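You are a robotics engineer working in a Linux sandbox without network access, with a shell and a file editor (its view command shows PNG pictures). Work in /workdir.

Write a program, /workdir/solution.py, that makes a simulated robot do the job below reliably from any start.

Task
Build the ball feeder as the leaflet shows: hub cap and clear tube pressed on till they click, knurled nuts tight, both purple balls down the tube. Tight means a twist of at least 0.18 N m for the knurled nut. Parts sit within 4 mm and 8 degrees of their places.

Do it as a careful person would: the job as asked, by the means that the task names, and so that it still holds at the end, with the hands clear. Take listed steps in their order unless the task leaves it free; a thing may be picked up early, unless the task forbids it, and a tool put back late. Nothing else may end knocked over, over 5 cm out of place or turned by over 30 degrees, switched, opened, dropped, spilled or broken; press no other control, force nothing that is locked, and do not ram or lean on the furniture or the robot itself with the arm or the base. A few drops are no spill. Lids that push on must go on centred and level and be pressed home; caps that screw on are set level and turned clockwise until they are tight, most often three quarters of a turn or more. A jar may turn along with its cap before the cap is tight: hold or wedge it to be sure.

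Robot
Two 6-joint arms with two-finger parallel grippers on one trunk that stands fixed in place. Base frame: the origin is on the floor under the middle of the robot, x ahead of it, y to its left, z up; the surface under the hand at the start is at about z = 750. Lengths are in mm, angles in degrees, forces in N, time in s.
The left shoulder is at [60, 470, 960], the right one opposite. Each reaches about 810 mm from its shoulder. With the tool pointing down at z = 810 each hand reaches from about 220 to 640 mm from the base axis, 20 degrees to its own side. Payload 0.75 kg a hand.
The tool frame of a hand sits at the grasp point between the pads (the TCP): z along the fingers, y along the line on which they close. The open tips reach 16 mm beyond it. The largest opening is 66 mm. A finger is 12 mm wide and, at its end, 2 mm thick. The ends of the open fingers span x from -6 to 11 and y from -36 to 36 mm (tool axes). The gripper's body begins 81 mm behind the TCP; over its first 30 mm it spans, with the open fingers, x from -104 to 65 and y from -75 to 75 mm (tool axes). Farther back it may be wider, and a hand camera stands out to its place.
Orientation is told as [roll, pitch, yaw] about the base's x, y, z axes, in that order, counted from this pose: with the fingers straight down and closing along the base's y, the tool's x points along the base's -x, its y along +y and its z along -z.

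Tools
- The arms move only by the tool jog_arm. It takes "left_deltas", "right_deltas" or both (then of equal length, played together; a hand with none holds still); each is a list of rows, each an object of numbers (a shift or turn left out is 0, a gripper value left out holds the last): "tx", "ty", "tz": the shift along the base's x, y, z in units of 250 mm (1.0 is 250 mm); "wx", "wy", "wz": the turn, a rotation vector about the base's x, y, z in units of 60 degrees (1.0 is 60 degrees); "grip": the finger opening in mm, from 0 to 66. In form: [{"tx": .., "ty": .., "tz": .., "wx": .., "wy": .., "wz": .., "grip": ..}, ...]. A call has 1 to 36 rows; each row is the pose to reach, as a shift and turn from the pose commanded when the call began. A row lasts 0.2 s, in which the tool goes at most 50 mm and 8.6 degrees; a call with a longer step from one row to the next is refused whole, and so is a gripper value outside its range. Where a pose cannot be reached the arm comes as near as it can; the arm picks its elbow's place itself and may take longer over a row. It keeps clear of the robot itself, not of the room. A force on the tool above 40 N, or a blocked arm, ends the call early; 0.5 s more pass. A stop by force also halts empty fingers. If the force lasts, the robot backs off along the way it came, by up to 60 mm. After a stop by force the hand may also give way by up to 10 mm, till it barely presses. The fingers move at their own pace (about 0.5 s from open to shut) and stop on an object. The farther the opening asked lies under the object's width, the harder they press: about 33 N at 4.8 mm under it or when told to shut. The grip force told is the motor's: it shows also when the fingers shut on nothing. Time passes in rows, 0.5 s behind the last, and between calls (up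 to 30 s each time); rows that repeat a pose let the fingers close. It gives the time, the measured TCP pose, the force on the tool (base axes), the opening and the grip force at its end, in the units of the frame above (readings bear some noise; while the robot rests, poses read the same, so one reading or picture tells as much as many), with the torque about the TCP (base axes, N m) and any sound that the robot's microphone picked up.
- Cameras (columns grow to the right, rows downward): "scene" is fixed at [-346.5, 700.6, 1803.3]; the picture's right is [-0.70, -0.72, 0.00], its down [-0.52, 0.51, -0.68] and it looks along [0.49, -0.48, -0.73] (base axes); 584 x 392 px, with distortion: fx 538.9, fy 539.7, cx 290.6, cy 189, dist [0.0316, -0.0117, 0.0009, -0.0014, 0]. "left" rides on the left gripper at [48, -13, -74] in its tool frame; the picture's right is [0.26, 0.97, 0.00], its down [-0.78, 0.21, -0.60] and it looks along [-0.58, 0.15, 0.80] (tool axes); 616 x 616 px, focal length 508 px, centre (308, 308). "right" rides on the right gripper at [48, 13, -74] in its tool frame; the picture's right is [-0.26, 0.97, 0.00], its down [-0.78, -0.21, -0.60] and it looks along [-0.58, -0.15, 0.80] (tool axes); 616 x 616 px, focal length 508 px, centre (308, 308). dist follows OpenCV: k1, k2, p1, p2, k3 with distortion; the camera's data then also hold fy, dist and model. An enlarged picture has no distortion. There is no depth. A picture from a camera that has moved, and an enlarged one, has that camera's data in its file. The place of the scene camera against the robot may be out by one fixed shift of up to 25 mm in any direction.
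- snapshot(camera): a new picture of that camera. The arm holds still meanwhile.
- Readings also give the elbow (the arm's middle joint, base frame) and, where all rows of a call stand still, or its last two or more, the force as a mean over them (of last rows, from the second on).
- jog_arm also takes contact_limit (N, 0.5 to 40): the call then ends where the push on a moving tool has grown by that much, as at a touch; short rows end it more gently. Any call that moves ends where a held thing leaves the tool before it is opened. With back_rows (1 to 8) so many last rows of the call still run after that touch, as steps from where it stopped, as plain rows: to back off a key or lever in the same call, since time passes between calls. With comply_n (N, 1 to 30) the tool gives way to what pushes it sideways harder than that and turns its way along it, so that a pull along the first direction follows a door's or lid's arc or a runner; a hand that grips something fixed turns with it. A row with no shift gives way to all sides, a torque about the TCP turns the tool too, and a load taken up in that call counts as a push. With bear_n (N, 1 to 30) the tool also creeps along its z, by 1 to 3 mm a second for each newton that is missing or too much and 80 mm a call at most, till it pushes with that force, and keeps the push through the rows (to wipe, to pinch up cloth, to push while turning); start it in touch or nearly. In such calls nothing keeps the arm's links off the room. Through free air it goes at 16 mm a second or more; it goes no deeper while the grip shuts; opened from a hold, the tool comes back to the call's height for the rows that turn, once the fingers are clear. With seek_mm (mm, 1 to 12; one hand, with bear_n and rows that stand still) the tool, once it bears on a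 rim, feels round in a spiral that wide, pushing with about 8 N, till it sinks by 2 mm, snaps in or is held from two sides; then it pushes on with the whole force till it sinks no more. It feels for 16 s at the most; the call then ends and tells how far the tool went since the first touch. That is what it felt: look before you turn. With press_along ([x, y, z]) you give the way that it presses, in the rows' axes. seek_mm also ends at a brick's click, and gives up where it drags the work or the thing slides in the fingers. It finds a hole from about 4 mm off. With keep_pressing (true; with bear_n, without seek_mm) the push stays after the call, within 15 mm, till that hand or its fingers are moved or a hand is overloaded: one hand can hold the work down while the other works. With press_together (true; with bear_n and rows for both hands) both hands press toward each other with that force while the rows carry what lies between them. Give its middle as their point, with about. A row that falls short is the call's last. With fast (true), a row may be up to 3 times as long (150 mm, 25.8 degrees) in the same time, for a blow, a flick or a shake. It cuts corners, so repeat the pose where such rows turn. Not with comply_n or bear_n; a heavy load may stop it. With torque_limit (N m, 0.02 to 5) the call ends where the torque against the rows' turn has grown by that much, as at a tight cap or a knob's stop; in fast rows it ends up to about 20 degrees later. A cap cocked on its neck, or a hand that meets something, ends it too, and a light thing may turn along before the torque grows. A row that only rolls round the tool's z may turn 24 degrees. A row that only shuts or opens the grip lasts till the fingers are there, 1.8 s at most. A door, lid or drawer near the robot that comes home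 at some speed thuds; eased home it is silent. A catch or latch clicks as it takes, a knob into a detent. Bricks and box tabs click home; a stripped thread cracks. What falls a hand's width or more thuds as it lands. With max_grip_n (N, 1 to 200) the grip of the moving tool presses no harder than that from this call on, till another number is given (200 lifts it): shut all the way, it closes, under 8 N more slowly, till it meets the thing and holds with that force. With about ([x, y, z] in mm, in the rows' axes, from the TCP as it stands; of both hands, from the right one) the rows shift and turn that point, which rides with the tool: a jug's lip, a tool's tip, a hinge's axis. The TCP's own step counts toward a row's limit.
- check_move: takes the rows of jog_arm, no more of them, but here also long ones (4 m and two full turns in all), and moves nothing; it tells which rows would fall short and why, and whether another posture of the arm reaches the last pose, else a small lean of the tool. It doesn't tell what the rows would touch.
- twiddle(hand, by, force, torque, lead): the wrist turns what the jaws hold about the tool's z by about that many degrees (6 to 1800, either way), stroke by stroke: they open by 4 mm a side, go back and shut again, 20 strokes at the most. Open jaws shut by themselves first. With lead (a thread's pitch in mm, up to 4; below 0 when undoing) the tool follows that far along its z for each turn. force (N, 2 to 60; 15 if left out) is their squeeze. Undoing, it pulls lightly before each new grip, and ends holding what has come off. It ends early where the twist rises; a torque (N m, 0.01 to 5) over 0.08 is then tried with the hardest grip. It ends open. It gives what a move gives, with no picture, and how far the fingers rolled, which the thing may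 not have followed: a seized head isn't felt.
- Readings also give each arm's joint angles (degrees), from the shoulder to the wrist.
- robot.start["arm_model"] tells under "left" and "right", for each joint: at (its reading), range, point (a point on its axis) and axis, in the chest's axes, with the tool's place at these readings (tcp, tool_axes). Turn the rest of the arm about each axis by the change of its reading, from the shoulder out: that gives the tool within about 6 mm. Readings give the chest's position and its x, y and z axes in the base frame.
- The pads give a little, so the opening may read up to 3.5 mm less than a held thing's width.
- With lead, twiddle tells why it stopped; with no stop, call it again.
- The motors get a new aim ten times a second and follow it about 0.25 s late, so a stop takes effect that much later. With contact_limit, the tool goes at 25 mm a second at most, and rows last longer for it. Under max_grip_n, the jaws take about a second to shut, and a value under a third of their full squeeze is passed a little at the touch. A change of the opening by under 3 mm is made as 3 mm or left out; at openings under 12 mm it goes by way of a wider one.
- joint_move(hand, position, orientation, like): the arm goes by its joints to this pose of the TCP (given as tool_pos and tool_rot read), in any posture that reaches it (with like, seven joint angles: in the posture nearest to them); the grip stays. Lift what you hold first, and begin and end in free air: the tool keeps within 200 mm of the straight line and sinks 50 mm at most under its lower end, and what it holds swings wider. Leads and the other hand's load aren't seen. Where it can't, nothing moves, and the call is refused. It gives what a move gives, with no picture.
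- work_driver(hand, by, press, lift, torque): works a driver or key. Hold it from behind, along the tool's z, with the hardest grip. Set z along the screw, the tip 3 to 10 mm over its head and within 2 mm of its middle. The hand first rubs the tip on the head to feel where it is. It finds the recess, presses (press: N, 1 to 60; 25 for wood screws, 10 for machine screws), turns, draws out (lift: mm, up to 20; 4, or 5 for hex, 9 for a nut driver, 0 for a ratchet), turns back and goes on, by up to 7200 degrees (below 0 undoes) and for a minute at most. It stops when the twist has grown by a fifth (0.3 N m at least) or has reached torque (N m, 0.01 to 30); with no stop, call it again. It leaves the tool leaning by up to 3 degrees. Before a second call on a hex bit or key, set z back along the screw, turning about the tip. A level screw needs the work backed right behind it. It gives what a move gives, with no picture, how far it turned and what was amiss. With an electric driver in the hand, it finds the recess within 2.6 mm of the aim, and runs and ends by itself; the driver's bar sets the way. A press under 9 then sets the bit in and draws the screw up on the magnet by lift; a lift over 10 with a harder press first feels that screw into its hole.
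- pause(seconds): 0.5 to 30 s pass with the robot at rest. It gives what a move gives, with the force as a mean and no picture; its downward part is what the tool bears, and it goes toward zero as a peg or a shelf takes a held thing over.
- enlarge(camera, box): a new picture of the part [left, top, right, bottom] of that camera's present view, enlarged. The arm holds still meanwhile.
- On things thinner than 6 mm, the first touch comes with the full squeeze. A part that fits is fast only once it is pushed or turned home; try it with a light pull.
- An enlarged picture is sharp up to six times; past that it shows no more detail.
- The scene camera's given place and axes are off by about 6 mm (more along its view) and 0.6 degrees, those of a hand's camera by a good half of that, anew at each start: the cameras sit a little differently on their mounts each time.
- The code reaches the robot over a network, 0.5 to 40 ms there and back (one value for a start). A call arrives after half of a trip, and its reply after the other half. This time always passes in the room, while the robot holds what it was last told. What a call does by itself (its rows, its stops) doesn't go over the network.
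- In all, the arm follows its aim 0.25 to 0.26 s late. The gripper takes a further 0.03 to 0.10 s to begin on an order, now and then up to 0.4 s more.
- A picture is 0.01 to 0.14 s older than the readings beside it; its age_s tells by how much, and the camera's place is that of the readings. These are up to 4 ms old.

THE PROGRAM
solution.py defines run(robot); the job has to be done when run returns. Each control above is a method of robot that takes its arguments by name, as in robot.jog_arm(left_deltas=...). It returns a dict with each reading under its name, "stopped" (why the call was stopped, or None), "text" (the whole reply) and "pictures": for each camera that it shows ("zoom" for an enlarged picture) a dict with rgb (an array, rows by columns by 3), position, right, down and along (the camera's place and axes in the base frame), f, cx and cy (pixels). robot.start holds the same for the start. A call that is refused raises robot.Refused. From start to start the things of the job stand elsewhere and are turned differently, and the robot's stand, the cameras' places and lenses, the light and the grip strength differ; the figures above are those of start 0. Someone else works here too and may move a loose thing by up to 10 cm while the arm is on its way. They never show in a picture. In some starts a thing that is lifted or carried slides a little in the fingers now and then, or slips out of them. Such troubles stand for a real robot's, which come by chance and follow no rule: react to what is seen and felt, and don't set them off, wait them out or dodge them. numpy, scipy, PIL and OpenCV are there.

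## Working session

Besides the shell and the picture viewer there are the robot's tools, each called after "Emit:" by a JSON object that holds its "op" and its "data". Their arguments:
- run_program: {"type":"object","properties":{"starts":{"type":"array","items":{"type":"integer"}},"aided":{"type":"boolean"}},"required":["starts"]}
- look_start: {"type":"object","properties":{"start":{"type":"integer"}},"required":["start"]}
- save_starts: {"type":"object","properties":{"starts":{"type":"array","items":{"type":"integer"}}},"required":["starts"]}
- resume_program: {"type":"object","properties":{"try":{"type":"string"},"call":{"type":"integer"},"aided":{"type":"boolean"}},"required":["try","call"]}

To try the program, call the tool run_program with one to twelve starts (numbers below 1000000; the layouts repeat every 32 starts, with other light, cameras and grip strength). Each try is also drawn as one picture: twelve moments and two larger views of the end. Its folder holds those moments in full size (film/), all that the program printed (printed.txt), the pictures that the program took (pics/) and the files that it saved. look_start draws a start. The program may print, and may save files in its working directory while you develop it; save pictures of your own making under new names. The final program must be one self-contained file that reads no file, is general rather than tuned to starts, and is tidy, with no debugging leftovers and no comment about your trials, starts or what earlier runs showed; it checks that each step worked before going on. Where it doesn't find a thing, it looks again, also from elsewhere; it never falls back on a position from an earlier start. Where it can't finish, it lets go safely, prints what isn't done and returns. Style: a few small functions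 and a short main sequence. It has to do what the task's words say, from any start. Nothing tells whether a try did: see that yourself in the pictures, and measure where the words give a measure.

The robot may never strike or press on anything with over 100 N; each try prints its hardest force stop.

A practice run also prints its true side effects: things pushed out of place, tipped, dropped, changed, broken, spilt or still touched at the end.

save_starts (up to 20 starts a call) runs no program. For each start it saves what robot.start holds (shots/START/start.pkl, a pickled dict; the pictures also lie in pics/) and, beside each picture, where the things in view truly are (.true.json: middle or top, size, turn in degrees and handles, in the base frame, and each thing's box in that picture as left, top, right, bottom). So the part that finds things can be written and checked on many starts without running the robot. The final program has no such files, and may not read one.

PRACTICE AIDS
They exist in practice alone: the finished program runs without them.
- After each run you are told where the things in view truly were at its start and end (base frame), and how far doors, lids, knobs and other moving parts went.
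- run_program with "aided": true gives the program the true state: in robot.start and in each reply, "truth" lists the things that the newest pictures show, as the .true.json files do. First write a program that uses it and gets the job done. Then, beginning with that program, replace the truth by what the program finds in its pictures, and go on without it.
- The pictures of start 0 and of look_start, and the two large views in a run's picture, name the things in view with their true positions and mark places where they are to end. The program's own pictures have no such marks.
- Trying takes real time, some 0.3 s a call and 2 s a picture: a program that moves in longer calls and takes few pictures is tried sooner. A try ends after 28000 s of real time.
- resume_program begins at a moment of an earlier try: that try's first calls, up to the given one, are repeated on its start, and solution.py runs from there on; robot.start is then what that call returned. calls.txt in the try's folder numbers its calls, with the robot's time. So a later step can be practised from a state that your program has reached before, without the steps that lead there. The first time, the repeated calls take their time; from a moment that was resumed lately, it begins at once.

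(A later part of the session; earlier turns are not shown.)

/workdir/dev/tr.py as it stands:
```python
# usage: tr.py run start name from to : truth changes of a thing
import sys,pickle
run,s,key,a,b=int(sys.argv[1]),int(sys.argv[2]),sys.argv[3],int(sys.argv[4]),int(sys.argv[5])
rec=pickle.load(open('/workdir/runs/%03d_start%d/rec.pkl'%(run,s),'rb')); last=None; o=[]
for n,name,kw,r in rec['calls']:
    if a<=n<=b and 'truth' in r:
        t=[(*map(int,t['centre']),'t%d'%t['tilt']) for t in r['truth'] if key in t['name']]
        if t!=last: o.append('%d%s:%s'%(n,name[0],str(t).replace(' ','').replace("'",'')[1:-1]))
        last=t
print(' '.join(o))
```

Emit:
{"op": "run_program", "data": {"starts": [0,2,6,7,11,12,14], "aided": true}}

```text
start 0: the program ran to its end; ended at 13 s after 242 calls; force stops 0; side effects: none; picture: runs/023_start0/film.png
truly, at the start (base frame, mm): servo middle [247.0, 243.0, 795.0], turned 115.0 degrees; ball chute middle [246.0, 1.0, 771.0], turned 82.0 degrees; shelf plate middle [425.0, -160.0, 767.0], turned -90.0 degrees; pocket wheel middle [386.0, 371.0, 772.0], turned 42.0 degrees; tube bridge middle [340.0, -287.0, 771.0], turned -9.0 degrees; purple ball middle [252.0, 109.0, 766.0], turned -154.0 degrees; purple ball middle [226.0, 319.0, 766.0], turned -16.0 degrees; knurled nut middle [258.0, -81.0, 764.0], turned 32.0 degrees; knurled nut middle [371.0, -153.0, 764.0], turned -88.0 degrees; hub cap middle [358.0, -48.0, 764.0], turned -9.0 degrees; clear tube middle [321.0, 200.0, 770.0], turned 77.0 degrees; feeder base middle [390.0, 60.0, 807.0], turned -90.0 degrees; green work board middle [340.0, 60.0, 757.0], turned -90.0 degrees; ball feeder leaflet middle [572.0, 30.0, 883.0],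 turned -90.0 degrees; craft stick middle [495.0, -350.0, 751.0], turned -78.0 degrees; green ball middle [539.0, -437.0, 769.0], turned 90.0 degrees
truly, at the end (base frame, mm): servo middle [247.0, 243.0, 795.0], turned 115.0 degrees; ball chute middle [246.0, 1.0, 771.0], turned 82.0 degrees; shelf plate middle [425.0, -160.0, 767.0], turned -90.0 degrees; pocket wheel middle [386.0, 371.0, 772.0], turned 42.0 degrees; tube bridge middle [340.0, -287.0, 771.0], turned -9.0 degrees; purple ball middle [252.0, 109.0, 766.0], turned -154.0 degrees; purple ball middle [226.0, 319.0, 766.0], turned -16.0 degrees; knurled nut middle [258.0, -81.0, 764.0], turned 32.0 degrees; knurled nut middle [371.0, -153.0, 764.0], turned -88.0 degrees; hub cap middle [358.0, -48.0, 764.0], turned -9.0 degrees; clear tube middle [321.0, 200.0, 770.0], turned 77.0 degrees; feeder base middle [390.0, 60.0, 807.0], turned -90.0 degrees; green work board middle [340.0, 60.0, 757.0], turned -90.0 degrees; ball feeder leaflet middle [572.0, 30.0, 883.0], turned -90.0 degrees; craft stick middle [495.0, -350.0, 751.0], turned -78.0 degrees

start 2: the program ran to its end; ended at 2271 s after 1194 calls; force stops 0; side effects: none; picture: runs/023_start2/film.png
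truly, at the start (base frame, mm): servo middle [424.0, 223.0, 795.0], turned 153.0 degrees; ball chute middle [321.0, 216.0, 771.0], turned 81.0 degrees; shelf plate middle [475.0, -160.0, 767.0], turned -90.0 degrees; pocket wheel middle [431.0, 377.0, 772.0], turned 58.0 degrees; tube bridge middle [359.0, -279.0, 771.0], turned -81.0 degrees; purple ball middle [344.0, 2.0, 766.0], turned -166.0 degrees; knurled nut middle [320.0, 101.0, 764.0], turned 124.0 degrees; knurled nut middle [293.0, -166.0, 764.0], turned 144.0 degrees; hub cap middle [318.0, -108.0, 764.0], turned -128.0 degrees; clear tube middle [408.0, -126.0, 770.0], turned 3.0 degrees; green work board middle [390.0, 60.0, 757.0], turned -90.0 degrees; feeder base middle [440.0, 60.0, 807.0], turned -90.0 degrees; ball feeder leaflet middle [622.0, 30.0, 883.0], turned -90.0 degrees; craft stick middle [545.0, -350.0, 751.0], turned -78.0 degrees; ball dish middle [595.0, -450.0, 768.0], turned -90.0 degrees; blue ball middle [608.0, -445.0, 769.0], turned 90.0 degrees
truly, at the end (base frame, mm): servo middle [433.0, 42.0, 813.0], turned -71.0 degrees; ball chute middle [428.0, -10.0, 789.0], turned -71.0 degrees; shelf plate middle [466.0, 42.0, 810.0], turned -71.0 degrees; pocket wheel middle [436.0, 33.0, 829.0], turned -162.0 degrees; tube bridge middle [466.0, 42.0, 830.0], turned 109.0 degrees; purple ball middle [467.0, 42.0, 841.0], turned 133.0 degrees; knurled nut middle [446.0, 101.0, 848.0], turned -150.0 degrees; knurled nut middle [487.0, -16.0, 848.0], turned 36.0 degrees; hub cap middle [436.0, 32.0, 851.0], turned -36.0 degrees; clear tube middle [466.0, 42.0, 867.0], turned -96.0 degrees; space key middle [675.0, 455.0, 854.0], slid to -0.0 (shut 0.0, open 2.0); left arrow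 key middle [711.0, 403.0, 854.0], slid to -0.0 (shut 0.0, open 2.0); M key middle [711.0, 442.0, 854.0], slid to -0.0 (shut 0.0, open 2.0); yellow ball middle [582.0, -455.0, 769.0], turned -90.0 degrees; green ball middle [590.0, -437.0, 769.0], turned 90.0 degrees; craft stick middle [545.0, -350.0, 751.0], turned -78.0 degrees
truly, parts that move: ctrl key slides from 0 (shut) to 2 (open) mm: -0 at the start, -0 to -0 on the way, -0 at the end; fn key slides from 0 (shut) to 2 (open) mm: -0 at the start, -0 to -0 on the way, -0 at the end; alt key slides from 0 (shut) to 2 (open) mm: -0 at the start, -0 to -0 on the way, -0 at the end; left shift key slides from 0 (shut) to 2 (open) mm: -0 at the start, -0 to -0 on the way, -0 at the end; Z key slides from 0 (shut) to 2 (open) mm: -0 at the start, -0 to -0 on the way, -0 at the end; space key slides from 0 (shut) to 2 (open) mm: -0 at the start, -0 to -0 on the way, -0 at the end; carrying handle turns from 0 (shut) to 90 (open) degrees: 0 at the start, 0 to 0 on the way, 0 at the end; right arrow key slides from 0 (shut) to 2 (open) mm: -0 at the start, -0 to -0 on the way, -0 at the end
tube: the tube does not go in
tube: the tube does not go in
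The ball feeder is built.

start 6: the program ran to its end; ended at 1088 s after 683 calls; force stops 0; side effects: none; picture: runs/023_start6/film.png
truly, at the start (base frame, mm): servo middle [432.0, 282.0, 795.0], turned 169.0 degrees; ball chute middle [423.0, 45.0, 771.0], turned -20.0 degrees; shelf plate middle [575.0, -260.0, 767.0], turned -90.0 degrees; pocket wheel middle [539.0, 183.0, 772.0], turned -161.0 degrees; tube bridge middle [502.0, -260.0, 774.0], turned -90.0 degrees; purple ball middle [399.0, 114.0, 766.0], turned -98.0 degrees; purple ball middle [551.0, 312.0, 759.0], turned -14.0 degrees; knurled nut middle [503.0, 68.0, 764.0], turned -10.0 degrees; knurled nut middle [366.0, -68.0, 764.0], turned 175.0 degrees; hub cap middle [357.0, 1.0, 760.0], turned 100.0 degrees; clear tube middle [451.0, 111.0, 770.0], turned 35.0 degrees; green work board middle [490.0, -40.0, 757.0], turned -90.0 degrees; feeder base middle [540.0, -40.0, 807.0], turned -90.0 degrees; ball feeder leaflet middle [722.0, -70.0, 883.0], turned -90.0 degrees; craft stick middle [645.0, -450.0, 751.0], turned -78.0 degrees
truly, at the end (base frame, mm): servo middle [540.0, -30.0, 813.0], turned -90.0 degrees; ball chute middle [518.0, -77.0, 789.0], turned -90.0 degrees; shelf plate middle [607.0, -281.0, 764.0], turned -89.0 degrees; pocket wheel middle [539.0, 183.0, 772.0], turned -161.0 degrees; tube bridge middle [502.0, -260.0, 774.0], turned -90.0 degrees; purple ball middle [399.0, 114.0, 766.0], turned -98.0 degrees; purple ball middle [551.0, 312.0, 759.0], turned -14.0 degrees; knurled nut middle [503.0, 68.0, 764.0], turned -10.0 degrees; knurled nut middle [366.0, -68.0, 764.0], turned 175.0 degrees; hub cap middle [357.0, 1.0, 760.0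], turned 100.0 degrees; clear tube middle [452.0, 114.0, 770.0], turned 80.0 degrees; ctrl key middle [715.0, 440.0, 854.0], slid to -0.0 (shut 0.0, open 2.0); fn key middle [727.0, 423.0, 854.0], slid to -0.0 (shut 0.0, open 2.0); alt key middle [739.0, 406.0, 854.0], slid to -0.0 (shut 0.0, open 2.0); left shift key middle [738.0, 446.0, 854.0], slid to -0.0 (shut 0.0, open 2.0); craft stick middle [645.0, -450.0, 751.0], turned -78.0 degrees
truly, parts that move: carrying handle turns from 0 (shut) to 90 (open) degrees: 0 at the start, 0 to 0 on the way, 0 at the end; space key slides from 0 (shut) to 2 (open) mm: -0 at the start, -0 to -0 on the way, -0 at the end; ctrl key slides from 0 (shut) to 2 (open) mm: -0 at the start, -0 to -0 on the way, -0 at the end; fn key slides from 0 (shut) to 2 (open) mm: -0 at the start, -0 to -0 on the way, -0 at the end; alt key slides from 0 (shut) to 2 (open) mm: -0 at the start, -0 to -0 on the way, -0 at the end; left shift key slides from 0 (shut) to 2 (open) mm: -0 at the start, -0 to -0 on the way, -0 at the end; Z key slides from 0 (shut) to 2 (open) mm: -0 at the start, -0 to -0 on the way, -0 at the end
shelf: the right arm: stopped in row 4 (right hand): the held thing left the tool; the commanded pose is now the measured one
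shelf: the shelf was not found
shelf: the shelf was not found
shelf: the shelf was not found
shelf: the shelf was not found
shelf: the shelf was not found
shelf: the shelf was not found
Not done: shelf, wheel, cap, bridge, nut, nut, tube, ball, ball

start 7: the program ran to its end; ended at 838 s after 453 calls; force stops 1, the hardest at 49 N; side effects: none; picture: runs/023_start7/film.png
truly, at the start (base frame, mm): servo middle [370.0, -25.0, 795.0], turned 176.0 degrees; ball chute middle [347.0, -310.0, 771.0], turned -76.0 degrees; shelf plate middle [425.0, -360.0, 767.0], turned -90.0 degrees; pocket wheel middle [423.0, 183.0, 772.0], turned 162.0 degrees; tube bridge middle [343.0, -475.0, 771.0], turned 104.0 degrees; purple ball middle [300.0, -171.0, 766.0], turned 10.0 degrees; purple ball middle [240.0, 163.0, 766.0], turned -117.0 degrees; knurled nut middle [216.0, -439.0, 764.0], turned 43.0 degrees; knurled nut middle [343.0, -260.0, 764.0], turned -168.0 degrees; hub cap middle [261.0, -456.0, 764.0], turned 94.0 degrees; clear tube middle [267.0, -24.0, 770.0], turned -28.0 degrees; green work board middle [340.0, -140.0, 757.0], turned -90.0 degrees; feeder base middle [390.0, -140.0, 807.0], turned -90.0 degrees; ball feeder leaflet middle [572.0, -170.0, 883.0], turned -90.0 degrees; craft stick middle [495.0, -550.0, 751.0], turned -78.0 degrees; yellow ball middle [532.0, -656.0, 769.0], turned -90.0 degrees
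truly, at the end (base frame, mm): servo middle [390.0, -130.0, 813.0], turned -90.0 degrees; ball chute middle [369.0, -177.0, 789.0], turned -90.0 degrees; shelf plate middle [422.0, -140.0, 810.0], turned -90.0 degrees; pocket wheel middle [391.0, -140.0, 829.0], turned 90.0 degrees; tube bridge middle [353.0, -523.0, 768.0], turned 108.0 degrees; purple ball middle [300.0, -171.0, 766.0], turned 10.0 degrees; purple ball middle [240.0, 163.0, 766.0], turned -117.0 degrees; knurled nut middle [216.0, -439.0, 764.0], turned 43.0 degrees; knurled nut middle [343.0, -260.0, 764.0], turned -168.0 degrees; hub cap middle [390.0, -140.0, 851.0], turned 178.0 degrees; clear tube middle [267.0, -21.0, 770.0], turned 96.0 degrees; ctrl key middle [565.0, 340.0, 854.0], slid to -0.0 (shut 0.0, open 2.0); left shift key middle [588.0, 346.0, 854.0], slid to -0.0 (shut 0.0, open 2.0); fn key middle [577.0, 323.0, 854.0], slid to -0.0 (shut 0.0, open 2.0); caps key middle [605.0, 362.0, 854.0], slid to -0.0 (shut 0.0, open 2.0); alt key middle [589.0, 306.0, 854.0], slid to -0.0 (shut 0.0, open 2.0)
truly, parts that move: fn key slides from 0 (shut) to 2 (open) mm: -0 at the start, -0 to -0 on the way, -0 at the end; ctrl key slides from 0 (shut) to 2 (open) mm: -0 at the start, -0 to -0 on the way, -0 at the end; alt key slides from 0 (shut) to 2 (open) mm: -0 at the start, -0 to -0 on the way, -0 at the end; left shift key slides from 0 (shut) to 2 (open) mm: -0 at the start, -0 to -0 on the way, -0 at the end; Z key slides from 0 (shut) to 2 (open) mm: -0 at the start, -0 to -0 on the way, -0 at the end; caps key slides from 0 (shut) to 2 (open) mm: -0 at the start, -0 to -0 on the way, -0 at the end; tab key slides from 0 (shut) to 2 (open) mm: -0 at the start, -0 to -0 on the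 way, -0 at the end; space key slides from 0 (shut) to 2 (open) mm: -0 at the start, -0 to -0 on the way, -0 at the end
wheel: the left arm: stopped in row 5 (left hand): the force on the tool passed its limit at 49 N (the readings are from after the stop); the commanded pose is now the measured one
bridge: the right arm: stopped in row 4 (right hand): the held thing left the tool; the commanded pose is now the measured one
bridge: no way to carry the bridge
bridge: no way to carry the bridge
bridge: no way to carry the bridge
bridge: no way to carry the bridge
bridge: no way to carry the bridge
bridge: no way to carry the bridge
Not done: bridge, nut, nut, tube, ball, ball

start 11: the program ran to its end; ended at 1150 s after 663 calls; force stops 0; side effects: none; picture: runs/023_start11/film.png
truly, at the start (base frame, mm): servo middle [223.0, 285.0, 795.0], turned -91.0 degrees; ball chute middle [255.0, 165.0, 771.0], turned 152.0 degrees; shelf plate middle [425.0, -210.0, 767.0], turned -90.0 degrees; pocket wheel middle [385.0, 326.0, 772.0], turned -137.0 degrees; tube bridge middle [303.0, -191.0, 774.0], turned -176.0 degrees; purple ball middle [268.0, 329.0, 766.0], turned 101.0 degrees; purple ball middle [434.0, 133.0, 766.0], turned -176.0 degrees; knurled nut middle [277.0, -291.0, 764.0], turned -180.0 degrees; knurled nut middle [368.0, -313.0, 764.0], turned 78.0 degrees; hub cap middle [384.0, 135.0, 764.0], turned -14.0 degrees; clear tube middle [230.0, -315.0, 770.0], turned -20.0 degrees; feeder base middle [390.0, 10.0, 807.0], turned -90.0 degrees; green work board middle [340.0, 10.0, 757.0], turned -90.0 degrees; ball feeder leaflet middle [572.0, -20.0, 883.0], turned -90.0 degrees; craft stick middle [495.0, -400.0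, 751.0], turned -78.0 degrees
truly, at the end (base frame, mm): servo middle [391.0, 19.0, 813.0], turned -90.0 degrees; ball chute middle [368.0, -27.0, 789.0], turned -91.0 degrees; shelf plate middle [422.0, 10.0, 810.0], turned 90.0 degrees; pocket wheel middle [391.0, 9.0, 829.0], turned 5.0 degrees; tube bridge middle [422.0, 10.0, 830.0], turned -91.0 degrees; purple ball middle [268.0, 329.0, 766.0], turned 101.0 degrees; purple ball middle [434.0, 133.0, 766.0], turned -176.0 degrees; knurled nut middle [424.0, 71.0, 848.0], turned 175.0 degrees; knurled nut middle [368.0, -313.0, 764.0], turned 78.0 degrees; hub cap middle [391.0, 9.0, 851.0], turned 104.0 degrees; clear tube middle [233.0, -316.0, 770.0], turned -23.0 degrees; ctrl key middle [565.0, 490.0, 854.0], slid to -0.0 (shut 0.0, open 2.0); alt key middle [589.0, 456.0, 854.0], slid to -0.0 (shut 0.0, open 2.0); Z key middle [604.0, 474.0, 854.0], slid to -0.0 (shut 0.0, open 2.0); X key middle [613.0, 460.0, 854.0], slid to -0.0 (shut 0.0, open 2.0); space key middle [625.0, 404.0, 854.0], slid to -0.0 (shut 0.0, open 2.0)
truly, parts that move: ctrl key slides from 0 (shut) to 2 (open) mm: -0 at the start, -0 to -0 on the way, -0 at the end; fn key slides from 0 (shut) to 2 (open) mm: -0 at the start, -0 to -0 on the way, -0 at the end; alt key slides from 0 (shut) to 2 (open) mm: -0 at the start, -0 to -0 on the way, -0 at the end; left shift key slides from 0 (shut) to 2 (open) mm: -0 at the start, -0 to -0 on the way, -0 at the end; Z key slides from 0 (shut) to 2 (open) mm: -0 at the start, -0 to -0 on the way, -0 at the end; X key slides from 0 (shut) to 2 (open) mm: -0 at the start, -0 to -0 on the way, -0 at the end; carrying handle turns from 0 (shut) to 90 (open) degrees: 0 at the start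, 0 to 0 on the way, 0 at the end; space key slides from 0 (shut) to 2 (open) mm: -0 at the start, -0 to -0 on the way, -0 at the end
chute: the chute does not sit in its place
cap: the cap is not where it was
nut: the right arm: stopped in row 6 (right hand): the held thing left the tool; the commanded pose is now the measured one
nut: the nut does not sit in its place
nut: the nut does not sit in its place
nut: the nut does not sit in its place
nut: the nut does not sit in its place
nut: the nut does not sit in its place
nut: the nut does not sit in its place
Not done: nut, nut, tube, ball, ball

start 12: the program ran to its end; ended at 1292 s after 698 calls; force stops 0; side effects: none; picture: runs/023_start12/film.png
truly, at the start (base frame, mm): servo middle [359.0, 348.0, 760.0], turned -14.0 degrees; ball chute middle [254.0, 126.0, 771.0], turned 179.0 degrees; shelf plate middle [425.0, -260.0, 767.0], turned -90.0 degrees; pocket wheel middle [390.0, 220.0, 772.0], turned -78.0 degrees; tube bridge middle [352.0, -260.0, 774.0], turned -90.0 degrees; purple ball middle [427.0, 311.0, 759.0], turned -32.0 degrees; purple ball middle [421.0, 119.0, 766.0], turned 135.0 degrees; knurled nut middle [222.0, -151.0, 764.0], turned 163.0 degrees; knurled nut middle [221.0, -69.0, 764.0], turned -119.0 degrees; hub cap middle [368.0, 89.0, 764.0], turned 152.0 degrees; clear tube middle [297.0, 28.0, 770.0], turned 24.0 degrees; feeder base middle [390.0, -40.0, 807.0], turned -90.0 degrees; green work board middle [340.0, -40.0, 757.0], turned -90.0 degrees; ball feeder leaflet middle [572.0, -70.0, 883.0], turned -90.0 degrees; left arrow key middle [661.0, 303.0, 854.0], slid to -0.0 (shut 0.0, open 2.0); up arrow key middle [673.0, 286.0, 854.0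], slid to -0.0 (shut 0.0, open 2.0)
truly, at the end (base frame, mm): servo middle [398.0, -32.0, 813.0], turned -90.0 degrees; ball chute middle [377.0, -79.0, 789.0], turned -91.0 degrees; shelf plate middle [430.0, -41.0, 810.0], turned -90.0 degrees; pocket wheel middle [398.0, -42.0, 829.0], turned 1.0 degrees; tube bridge middle [430.0, -41.0, 830.0], turned -90.0 degrees; purple ball middle [431.0, -41.0, 841.0], turned -131.0 degrees; knurled nut middle [431.0, -103.0, 848.0], turned -164.0 degrees; knurled nut middle [430.0, 21.0, 848.0], turned -48.0 degrees; hub cap middle [398.0, -42.0, 851.0], turned -171.0 degrees; clear tube middle [430.0, -41.0, 867.0], turned -154.0 degrees; ctrl key middle [565.0, 440.0, 854.0], slid to -0.0 (shut 0.0, open 2.0); fn key middle [577.0, 423.0, 854.0], slid to -0.0 (shut 0.0, open 2.0); alt key middle [589.0, 406.0, 854.0], slid to -0.0 (shut 0.0, open 2.0); left shift key middle [588.0, 446.0, 854.0], slid to -0.0 (shut 0.0, open 2.0); Z key middle [604.0, 424.0, 854.0], slid to -0.0 (shut 0.0, open 2.0); caps key middle [605.0, 462.0, 854.0], slid to -0.0 (shut 0.0, open 2.0)
truly, parts that move: left arrow key slides from 0 (shut) to 2 (open) mm: -0 at the start, -0 to -0 on the way, -0 at the end; up arrow key slides from 0 (shut) to 2 (open) mm: -0 at the start, -0 to -0 on the way, -0 at the end; ctrl key slides from 0 (shut) to 2 (open) mm: -0 at the start, -0 to -0 on the way, -0 at the end; fn key slides from 0 (shut) to 2 (open) mm: -0 at the start, -0 to -0 on the way, -0 at the end; alt key slides from 0 (shut) to 2 (open) mm: -0 at the start, -0 to -0 on the way, -0 at the end; left shift key slides from 0 (shut) to 2 (open) mm: -0 at the start, -0 to -0 on the way, -0 at the end; Z key slides from 0 (shut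) to 2 (open) mm: -0 at the start, -0 to -0 on the way, -0 at the end; caps key slides from 0 (shut) to 2 (open) mm: -0 at the start, -0 to -0 on the way, -0 at the end
The ball feeder is built.

start 14: the program ran to its end; ended at 1616 s after 841 calls; force stops 0; side effects: none; picture: runs/023_start14/film.png
truly, at the start (base frame, mm): servo middle [370.0, 130.0, 795.0], turned 29.0 degrees; ball chute middle [248.0, 115.0, 771.0], turned -22.0 degrees; shelf plate middle [425.0, -210.0, 767.0], turned -90.0 degrees; pocket wheel middle [365.0, 289.0, 772.0], turned 28.0 degrees; tube bridge middle [352.0, -210.0, 774.0], turned -90.0 degrees; purple ball middle [273.0, 12.0, 766.0], turned -46.0 degrees; purple ball middle [241.0, 228.0, 766.0], turned -108.0 degrees; knurled nut middle [252.0, -132.0, 764.0], turned -127.0 degrees; knurled nut middle [237.0, -193.0, 764.0], turned -79.0 degrees; hub cap middle [227.0, 364.0, 759.0], turned 170.0 degrees; clear tube middle [416.0, -317.0, 770.0], turned -9.0 degrees; feeder base middle [390.0, 10.0, 807.0], turned -90.0 degrees; green work board middle [340.0, 10.0, 757.0], turned -90.0 degrees; craft stick middle [495.0, -400.0, 751.0], turned -78.0 degrees; ball feeder leaflet middle [572.0, -20.0, 883.0], turned -90.0 degrees; green ball middle [539.0, -487.0, 769.0], turned 90.0 degrees
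truly, at the end (base frame, mm): servo middle [399.0, 19.0, 813.0], turned -91.0 degrees; ball chute middle [377.0, -27.0, 789.0], turned -91.0 degrees; shelf plate middle [432.0, 9.0, 810.0], turned -91.0 degrees; pocket wheel middle [399.0, 9.0, 829.0], turned 178.0 degrees; tube bridge middle [431.0, 9.0, 830.0], turned 89.0 degrees; purple ball middle [431.0, 8.0, 841.0], turned 44.0 degrees; knurled nut middle [432.0, 71.0, 848.0], turned -145.0 degrees; knurled nut middle [430.0, -53.0, 848.0], turned -42.0 degrees; hub cap middle [399.0, 9.0, 851.0], turned 1.0 degrees; clear tube middle [431.0, 9.0, 867.0], turned -46.0 degrees; space key middle [625.0, 404.0, 854.0], slid to -0.0 (shut 0.0, open 2.0); B key middle [642.0, 419.0, 854.0], slid to -0.0 (shut 0.0, open 2.0); N key middle [652.0, 406.0, 854.0], slid to -0.0 (shut 0.0, open 2.0); G key middle [656.0, 439.0, 854.0], slid to -0.0 (shut 0.0, open 2.0); M key middle [661.0, 392.0, 854.0], slid to -0.0 (shut 0.0, open 2.0); H key middle [665.0, 425.0, 854.0], slid to -0.0 (shut 0.0, open 2.0)
truly, parts that move: ctrl key slides from 0 (shut) to 2 (open) mm: -0 at the start, -0 to -0 on the way, -0 at the end; fn key slides from 0 (shut) to 2 (open) mm: -0 at the start, -0 to -0 on the way, -0 at the end; alt key slides from 0 (shut) to 2 (open) mm: -0 at the start, -0 to -0 on the way, -0 at the end; left shift key slides from 0 (shut) to 2 (open) mm: -0 at the start, -0 to -0 on the way, -0 at the end; Z key slides from 0 (shut) to 2 (open) mm: -0 at the start, -0 to -0 on the way, -0 at the end; space key slides from 0 (shut) to 2 (open) mm: -0 at the start, -0 to -0 on the way, -0 at the end; carrying handle turns from 0 (shut) to 90 (open) degrees: 0 at the start, 0 to 0 on the way, 0 at the end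; B key slides from 0 (shut) to 2 (open) mm: -0 at the start, -0 to -0 on the way, -0 at the end
shelf: the right arm: stopped in row 7 (right hand): the held thing left the tool; the commanded pose is now the measured one
The ball feeder is built.
```

```bash
cd /workdir; python3 dev/over.py 23 2 6 7 11 12 14 | cut -c1-1500; for s in 6 7 11 14; do echo == $s; grep -B7 -A3 "left the tool" runs/023_start$s/log.txt | head -12 | cut -c1-190; done
```

```text
--- start 2 ['1194 2271.3 cpu 135.117722778']
servo@34 L0,0 in0.1 rv.49/.64 | chute@65 L5,5 r in-0.6 rv.82/.95 | shelf@106 R20,20 in0.1 rv.87/.98 | wheel@139 L0,0 in0.6 rv.89/.93 | cap@171 L15,15 in1.2 pp rv.77/.88 | bridge@202 R29,30 rr SLID in0.9 rv.84/.80 | nut@260 L0,0 in0.3 rv.76/.73 | tighten@292 left tilt 0 sweep 170 .............R..R rv.79/.85 | nut@420 R20,20 in0.4 rv.75/.75 | tighten@447 left tilt 25 sweep 90 .......................R..R rv.72/.83 | tube@649 R40,50 rrrrrrrrrrrr !!the tube does not go in | tube@822 R40,50 rrrrrrrrrrrr !!the tube does not go in | tube@998 R40,50 rrrrrrr in0.7 pppp rv.52/.84 | ball@1125 L10,10 in-3.5 | ball@1153 L10,10 in-0.1 balls [0.97 1.   0.91]
--- start 6 [' 683 1087.9 cpu 178.689023352']
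servo@34 L15,15/R30,30 SLID R30,30 in-0.8 rv.53/.71 | chute@87 R10,10 in-1.0 rv.81/.57 | shelf@117 R30,30 !!the right arm: stopped in row 4 (right h LOST | shelf@138 !!the shelf was not found | shelf@224 !!the shelf was not found | shelf@332 !!the shelf was not found | shelf@418 !!the shelf was not found | shelf@498 !!the shelf was not found | shelf@600 !!the shelf was not found
--- start 7 [' 453  837.9 cpu 144.16007733']
servo@36 R0,0 r in-0.5 rv.51/.80 rv.52/.82 | chute@83 R5,5 SLID r in-0.0 rv.87/.86 | shelf@125 R0,0 in1.1 rv.87/.98 | wheel@159 L40,40 !!the left arm: stopped in row 5 (left han | wheel@175 L40,40 in0.1 rv.79/.85 | cap@208 R5,5 in1.3 rv.93/.95 | bridge@241 R1,0 !!the right arm: stopped in row 4 (right h LOST | bridge@263 !!no way to carry the bridge | bridge@290 !!no way to carry the bridge | bridge@326 !!no way to carry the bridge | bridge@374 !!no way to carry the bridge | bridge@400 !!no way to carry the bridge | bridge@436 !!no way to carry the bridge
--- start 11 [' 663 1150.1 cpu 116.329563724']
servo@34 L5,5 in0.1 rv.56/.58 | chute@70 L5,5 r in-0.3 rv.87/.66 rv.89/.55 !!the chute does not sit in its place | chute@123 R5,5 in0.5 rv.88/.87 | shelf@156 R0,0 r in0.7 rv.89/.98 | wheel@204 L5,5 in0.9 rv.79/.70 | cap@238 L5,5 !!the cap is not where it was | cap@256 L5,5 in1.1 rv.85/.92 | bridge@291 R5,5 in0.4 rv.83/.84 | nut@322 R25,25 !!the right arm: stopped in row 6 (right h LOST | nut@343 R25,25 in0.1 rv.83/.44 rv.79/.43 !!the nut does not sit in its place | nut@399 L4,0 in-3.6 rv.82/.56 rv.79/.59 !!the nut does not sit in its place | nut@462 L3,0 in-2.5 rv.81/.58 rv.77/.49 !!the nut does not sit in its place | nut@506 L3,0 in-1.7 rv.82/.55 rv.76/.51 !!the nut does not sit in its place | nut@553 L2,0 in-2.1 rv.82/.63 rv.81/.61 !!the nut does not sit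 in its place | nut@622 L4,0 in-1.1 rv.82/.57 rv.75/.56 !!the nut does not sit in its place
--- start 12 [' 698 1291.6 cpu 82.302913054']
servo@34 L40,50 in0.5 rv.58/.74 | chute@66 L20,20 rr in-0.2 rv.59/.51 rv.85/.59 | shelf@127 R15,15 in-0.7 rv.88/.99 | wheel@161 L15,15 in0.4 rv.86/.82 | cap@194 L15,15 in0.7 rv.76/.74 | bridge@225 R0,0 in0.5 rv.86/.84 | nut@253 L5,5 in-0.2 rv.74/.66 | tighten@284 left tilt 10 sweep 130 ................R..R rv.72/.65 | nut@433 R0,0 in-0.8 rv.75/.78 | tighten@468 right tilt 0 sweep 170 ............R..R rv.72/.77 | tube@593 L25,65 r in3.5 pppp rv.40/.88 | ball@643 L20,20 in-4.1 | ball@665 L20,20 in-0.7 balls [1. 1.]
--- start 14 [' 841 1616.2 cpu 100.364170082']
servo@34 L10,10 in-0.3 rv.54/.83 | chute@67 L25,25/L5,5 L5,5 rrrrrrrrr in-0.5 rv.80/.84 | shelf@215 R5,5 !!the right arm: stopped in row 7 (right h LOST | shelf@237 R5,5 in0.3 rv.91/.99 | wheel@276 L5,5 in0.7 rv.90/.68 | cap@309 L30,70 in0.5 pp rv.86/.94 | bridge@342 R5,5 in-0.1 rv.85/.85 | nut@377 R25,25 in-0.7 rv.72/.72 | tighten@408 left tilt 0 sweep 170 .........R..... rv.73/.72 | nut@529 R0,0 in-0.7 rv.72/.73 | tighten@557 right tilt 0 sweep 170 ...R.......R....R..R rv.71/.76 | tube@713 R35,55 rrr in0.0 ppp rv.38/.80 | ball@782 L15,15 in-2.9 | ball@806 L10,10 in-2.4 balls [0.84 0.96]
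== 6
 121  232.7 plan shelf cost 7.1 [('right', 12, 'tilts', [30, 30], array([32.,  0., 51.]))]
 123  239.4    look [ 0.21  0.51 -0.17 -0.19  0.17  0.08]
 123  239.4    track 0.76 [ 0.23  0.18 -0.16  0.38 -0.12 -0.14]
 125  241.1    look [-0.04  0.39 -0.2  -0.11  0.06  0.08]
 125  241.1    track 0.84 [ 0.06 -0.02 -0.06  0.28 -0.12 -0.08]
 127  244.0    line_up 0.41 [ 0.28  0.3  -0.97] [-0.18  0.01 -0.28]
 128  245.7    closed 38.9 33.4 moved [ 0.26  1.2  -0.05 -0.3   0.   -0.17]
 130  250.1     jog_arm {} | stopped in row 4 (right hand): the held thing left the tool; the commanded pose is now the measured one
 130  250.1 TROUBLE the right arm: stopped in row 4 (right hand): the held thing left the tool; the commanded pose is now the measured one
 133  254.3    LOST shelf 0.0 [  55.55 -246.21  172.52]
 136  260.3    look [-0.03 -0.    0.38 -0.03 -0.01  0.  ]
 138  263.2    look [-0.45 -0.62 -0.18  0.05 -0.07  0.02]
== 7
 251  460.9     jog_arm {} | stops so far: 1, the hardest at 49 N
 251  460.9    line_up 2.06 [-0.68  1.94 -0.06] [-0.12  0.33 -0.07]
 252  463.6     jog_arm {} | stops so far: 1, the hardest at 49 N
 252  463.6    line_up 0.10 [ 0.1  -0.02 -0.96] [-0.01 -0.14 -0.18]
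 253  464.8     jog_arm {} | stops so far: 1, the hardest at 49 N
 253  464.8    closed 33.0 22.9 moved [ 0.08 -0.37  0.51  0.08  0.01  0.2 ]
 254  467.2     jog_arm {} | stops so far: 1, the hardest at 49 N
 255  469.1     jog_arm {} | stops so far: 1, the hardest at 49 N | stopped in row 4 (right hand): the held thing left the tool; the commanded pose is now the measured one
 255  469.1 TROUBLE the right arm: stopped in row 4 (right hand): the held thing left the tool; the commanded pose is now the measured one
 256  470.7     pause {'seconds': 1} | stops so far: 1, the hardest at 49 N
 257  471.8     jog_arm {} | stops so far: 1, the hardest at 49 N
 258  473.4     pause {'seconds': 1} | stops so far: 1, the hardest at 49 N
== 11
 326  605.5 plan nut cost 2.1 [('right', 0, 'tilts', [25, 25], array([32., 62., 90.]))]
 328  608.7    look [-0.21 -0.05 -0.02  0.   -0.05 -0.02]
 328  608.7    track 0.77 [-0.23  0.06 -0.13 -0.25 -0.14 -0.17]
 330  610.6    look [ 0.02  0.32 -0.09  0.03  0.02 -0.03]
 330  610.6    track 0.82 [-0.15  0.13 -0.21 -0.5  -0.2   0.19]
 332  613.6    line_up 1.10 [-1.08 -0.21  0.51] [0.26 0.22 0.18]
 333  614.8    closed 24.8 32.7 moved [ 0.03  0.44  0.21 -0.06  0.01  0.09]
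 335  619.3     jog_arm {} | stopped in row 6 (right hand): the held thing left the tool; the commanded pose is now the measured one
 335  619.3 TROUBLE the right arm: stopped in row 6 (right hand): the held thing left the tool; the commanded pose is now the measured one
 338  623.5    LOST nut 0.0 [ -18.66 -215.35  142.49]
 341  626.8    look [ 0.05  0.04  0.   -0.    0.04 -0.01]
 343  629.6    look [-0.39 -0.9  -0.3   0.12 -0.1   0.02]
== 14
 220  457.4 plan shelf cost 3.8 [('right', 12, 'tilts', [5, 5], array([32.,  0., 51.]))]
 222  463.7    look [-0.18 -0.19 -0.47  0.14  0.17  0.  ]
 222  463.7    track 0.73 [ 0.21  0.01 -0.09  0.26 -0.03 -0.17]
 224  465.4    look [ 0.13 -0.08  0.05  0.12  0.06 -0.02]
 224  465.4    track 0.84 [ 0.02 -0.1  -0.05  0.07 -0.   -0.03]
 226  468.5    line_up 0.40 [ 0.38 -0.14 -0.24] [-0.09  0.2  -0.04]
 227  470.1    closed 38.9 33.2 moved [ 0.19 -1.09  0.3   0.18  0.09  0.3 ]
 229  475.1     jog_arm {} | stopped in row 7 (right hand): the held thing left the tool; the commanded pose is now the measured one
 229  475.1 TROUBLE the right arm: stopped in row 7 (right hand): the held thing left the tool; the commanded pose is now the measured one
 232  479.4    LOST shelf 0.0 [  55.65 -108.02  139.59]
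 235  485.9    look [ 0.49 -0.14 -0.19  0.02  0.05 -0.02]
 237  488.8    look [-0.13 -1.05 -0.14  0.18 -0.02  0.05]
```

```bash
cd /workdir && grep -H "SLID" runs/0{14,17,18,19,20,21,23}*/log.txt | sed 's/runs.//;s/.log.txt//' | cut -c1-120; for f in $(grep -l "left the tool" runs/0*/log.txt); do echo $f; grep -B30 "left the tool" $f | grep -E "plan|closed|jog_arm.*left the tool" | tail -3 | cut -c1-130; done; for r in 014 017 018 019 020 021 023; do echo $r $(cat runs/${r}_*/log.txt | grep -c closed); done; python3 dev/tr.py 23 7 bridge 250 262;  python3 dev/tr.py 23 6 shelf 125 140; python3 dev/tr.py 23 11 nut 330 345
```

```text
018_start1: 410  552.2    SLID 0.85 [  1.47  -0.02  -2.37   0.   -10.33  -0.  ]
018_start12: 478  805.0    SLID 0.76 [ -2.77  -0.04   3.3    0.   -15.54   0.  ]
018_start12: 537  887.9    SLID 0.51 [ -0.8   -0.01  -0.6    0.   -25.24   0.  ]
018_start14:  49   94.8    SLID 0.64 [-1.11 -0.02  6.77  0.15  2.42 -0.11]
018_start14: 339  495.7    SLID 0.60 [-0.19 -0.15  4.43  0.05  0.55  0.01]
018_start6: 334  483.4    SLID 0.86 [-0.26 -0.1   0.62  0.01  2.39 -0.  ]
018_start6: 395  572.0    SLID 0.72 [ 0.67  0.01 -1.24  0.01  4.87 -0.01]
019_start12: 281  629.3    SLID 0.85 [-0.81 -0.07 -0.93  0.01 -8.34  0.  ]
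019_start14: 188  430.0    SLID 0.83 [  1.73  -0.32  -3.48  -0.34 -37.7    0.34]
019_start2: 226  540.8    SLID 0.89 [ 0.89  0.   -2.49  0.01 -3.84  0.01]
019_start6: 183  416.4    SLID 0.84 [-1.9  -0.4  -5.64 -0.27 -8.66  0.62]
019_start6: 203  471.9    SLID 0.68 [  0.49  -0.25  -3.65  -0.21 -34.82  -0.14]
020_start5: 107  208.8    SLID 0.70 [-3.18 -0.04  5.39 -0.03  2.26  0.05]
023_start2: 242  458.9    SLID 0.66 [-2.4   0.13 -1.26 -0.03  3.15  0.09]
023_start6:  49   98.5    SLID 0.69 [-1.32  0.13  5.15  0.01  0.41 -0.01]
023_start7:  98  181.7    SLID 0.80 [-0.33 -0.08  1.13  0.03 14.05 -0.67]
runs/014_start0/log.txt
 328  551.3     jog_arm {'torque_limit': 0.3} | stopped in row 17 (left hand): the held thing left the tool; the commanded pose is
runs/020_start3/log.txt
  38   78.0 plan shelf cost 3.7 [('right', 4, 'tilts', [30, 30], array([32.,  0., 51.]))]
  45   89.5    closed 38.8 32.8 moved [ 0.09  0.48  0.07 -0.05  0.09 -0.09]
  46   92.0     jog_arm {} | stopped in row 9 (right hand): the held thing left the tool; the commanded pose is now the measured o
runs/020_start5/log.txt
  38   77.5 plan shelf cost 3.0 [('right', 4, 'tilts', [25, 25], array([32.,  0., 51.]))]
  47   96.3    closed 38.9 23.8 moved [-0.03  1.11  0.12 -0.26 -0.11 -0.27]
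  49  100.5     jog_arm {} | stopped in row 3 (right hand): the held thing left the tool; the commanded pose is now the measured o
runs/020_start7/log.txt
 105  194.8 plan nut cost 0.9 [('right', 0, 'tilts', [0, 0], array([32., 62., 90.]))]
 115  211.5    closed 24.4 22.6 moved [ 0.37 -0.37  0.3  -0.01  0.1   0.  ]
 117  217.8     jog_arm {} | stopped in row 14 (right hand): the held thing left the tool; the commanded pose is now the measured 
runs/023_start11/log.txt
 326  605.5 plan nut cost 2.1 [('right', 0, 'tilts', [25, 25], array([32., 62., 90.]))]
 333  614.8    closed 24.8 32.7 moved [ 0.03  0.44  0.21 -0.06  0.01  0.09]
 335  619.3     jog_arm {} | stopped in row 6 (right hand): the held thing left the tool; the commanded pose is now the measured o
runs/023_start14/log.txt
 220  457.4 plan shelf cost 3.8 [('right', 12, 'tilts', [5, 5], array([32.,  0., 51.]))]
 227  470.1    closed 38.9 33.2 moved [ 0.19 -1.09  0.3   0.18  0.09  0.3 ]
 229  475.1     jog_arm {} | stopped in row 7 (right hand): the held thing left the tool; the commanded pose is now the measured o
runs/023_start6/log.txt
 121  232.7 plan shelf cost 7.1 [('right', 12, 'tilts', [30, 30], array([32.,  0., 51.]))]
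 128  245.7    closed 38.9 33.4 moved [ 0.26  1.2  -0.05 -0.3   0.   -0.17]
 130  250.1     jog_arm {} | stopped in row 4 (right hand): the held thing left the tool; the commanded pose is now the measured o
runs/023_start7/log.txt
 245  451.1 plan bridge cost 3.6 [('right', 3, 'tilts', [1, 0], array([32., -0., 56.]))]
 253  464.8    closed 33.0 22.9 moved [ 0.08 -0.37  0.51  0.08  0.01  0.2 ]
 255  469.1     jog_arm {} | stops so far: 1, the hardest at 49 N | stopped in row 4 (right hand): the held thing left the tool; t
014 9
017 4
018 57
019 9
020 20
021 15
023 61
250j:(344,-475,771,t3) 253j:(343,-475,771,t3) 254j:(343,-475,825,t3) 255j:(353,-523,768,t66)
125s:(575,-260,767,t0) 128j:(576,-260,768,t0) 129j:(575,-259,824,t0) 130j:(607,-281,764,t28)
330s:(277,-291,764,t0),(368,-313,764,t0) 334j:(278,-289,810,t0),(368,-313,764,t0) 335j:(363,-241,764,t180),(368,-313,764,t0)
```

```bash
cd /workdir && ls && ls src dev && wc -l src/*.py
```

```text
dev
pics
runs
shots
solution.py
src
src_ctx4
src_ctx5
src_ctx6
src_ctx7
start0
tmp
dev:
build.py
bund.py
dims.py
e10.py
e11.py
e12.py
e13.py
e7.py
e8.py
e9.py
ed.py
eng.py
fing.py
fing2.py
grid.py
hook.py
id.py
id2.py
j1.py
j2.py
j3.py
k1.py
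kfit.py
kin.py
lay.py
lib0.py
lint.py
mkres.py
mont.py
off.py
over.py
p19.py
p19b.py
state.py
sum5.py
t1.py
t10.py
t11.py
t12.py
t13.py
t14.py
t15.py
t16.py
t17.py
t18.py
t19.py
t2.py
t20.py
t21.py
t22.py
t23.py
t24.py
t25.py
t26.py
t27.py
t3.py
t4.py
t5.py
t6.py
t7.py
t8.py
t9.py
tr.py
tri.py
x1.py
x2.py
x_body.py
x_drift.py
x_exp1.py
x_exp2.py
x_nut.py
x_probe.py

src:
a_geometry.py
b_models.py
c_view.py
cc_find.py
d_arm.py
e_bench.py
f_plan.py
g_handle.py
h_mount.py
i_nut.py
j_main.py
  178 src/a_geometry.py
  112 src/b_models.py
  240 src/c_view.py
  226 src/cc_find.py
  240 src/d_arm.py
  254 src/e_bench.py
  129 src/f_plan.py
  210 src/g_handle.py
  120 src/h_mount.py
  124 src/i_nut.py
  100 src/j_main.py
 1933 total
```

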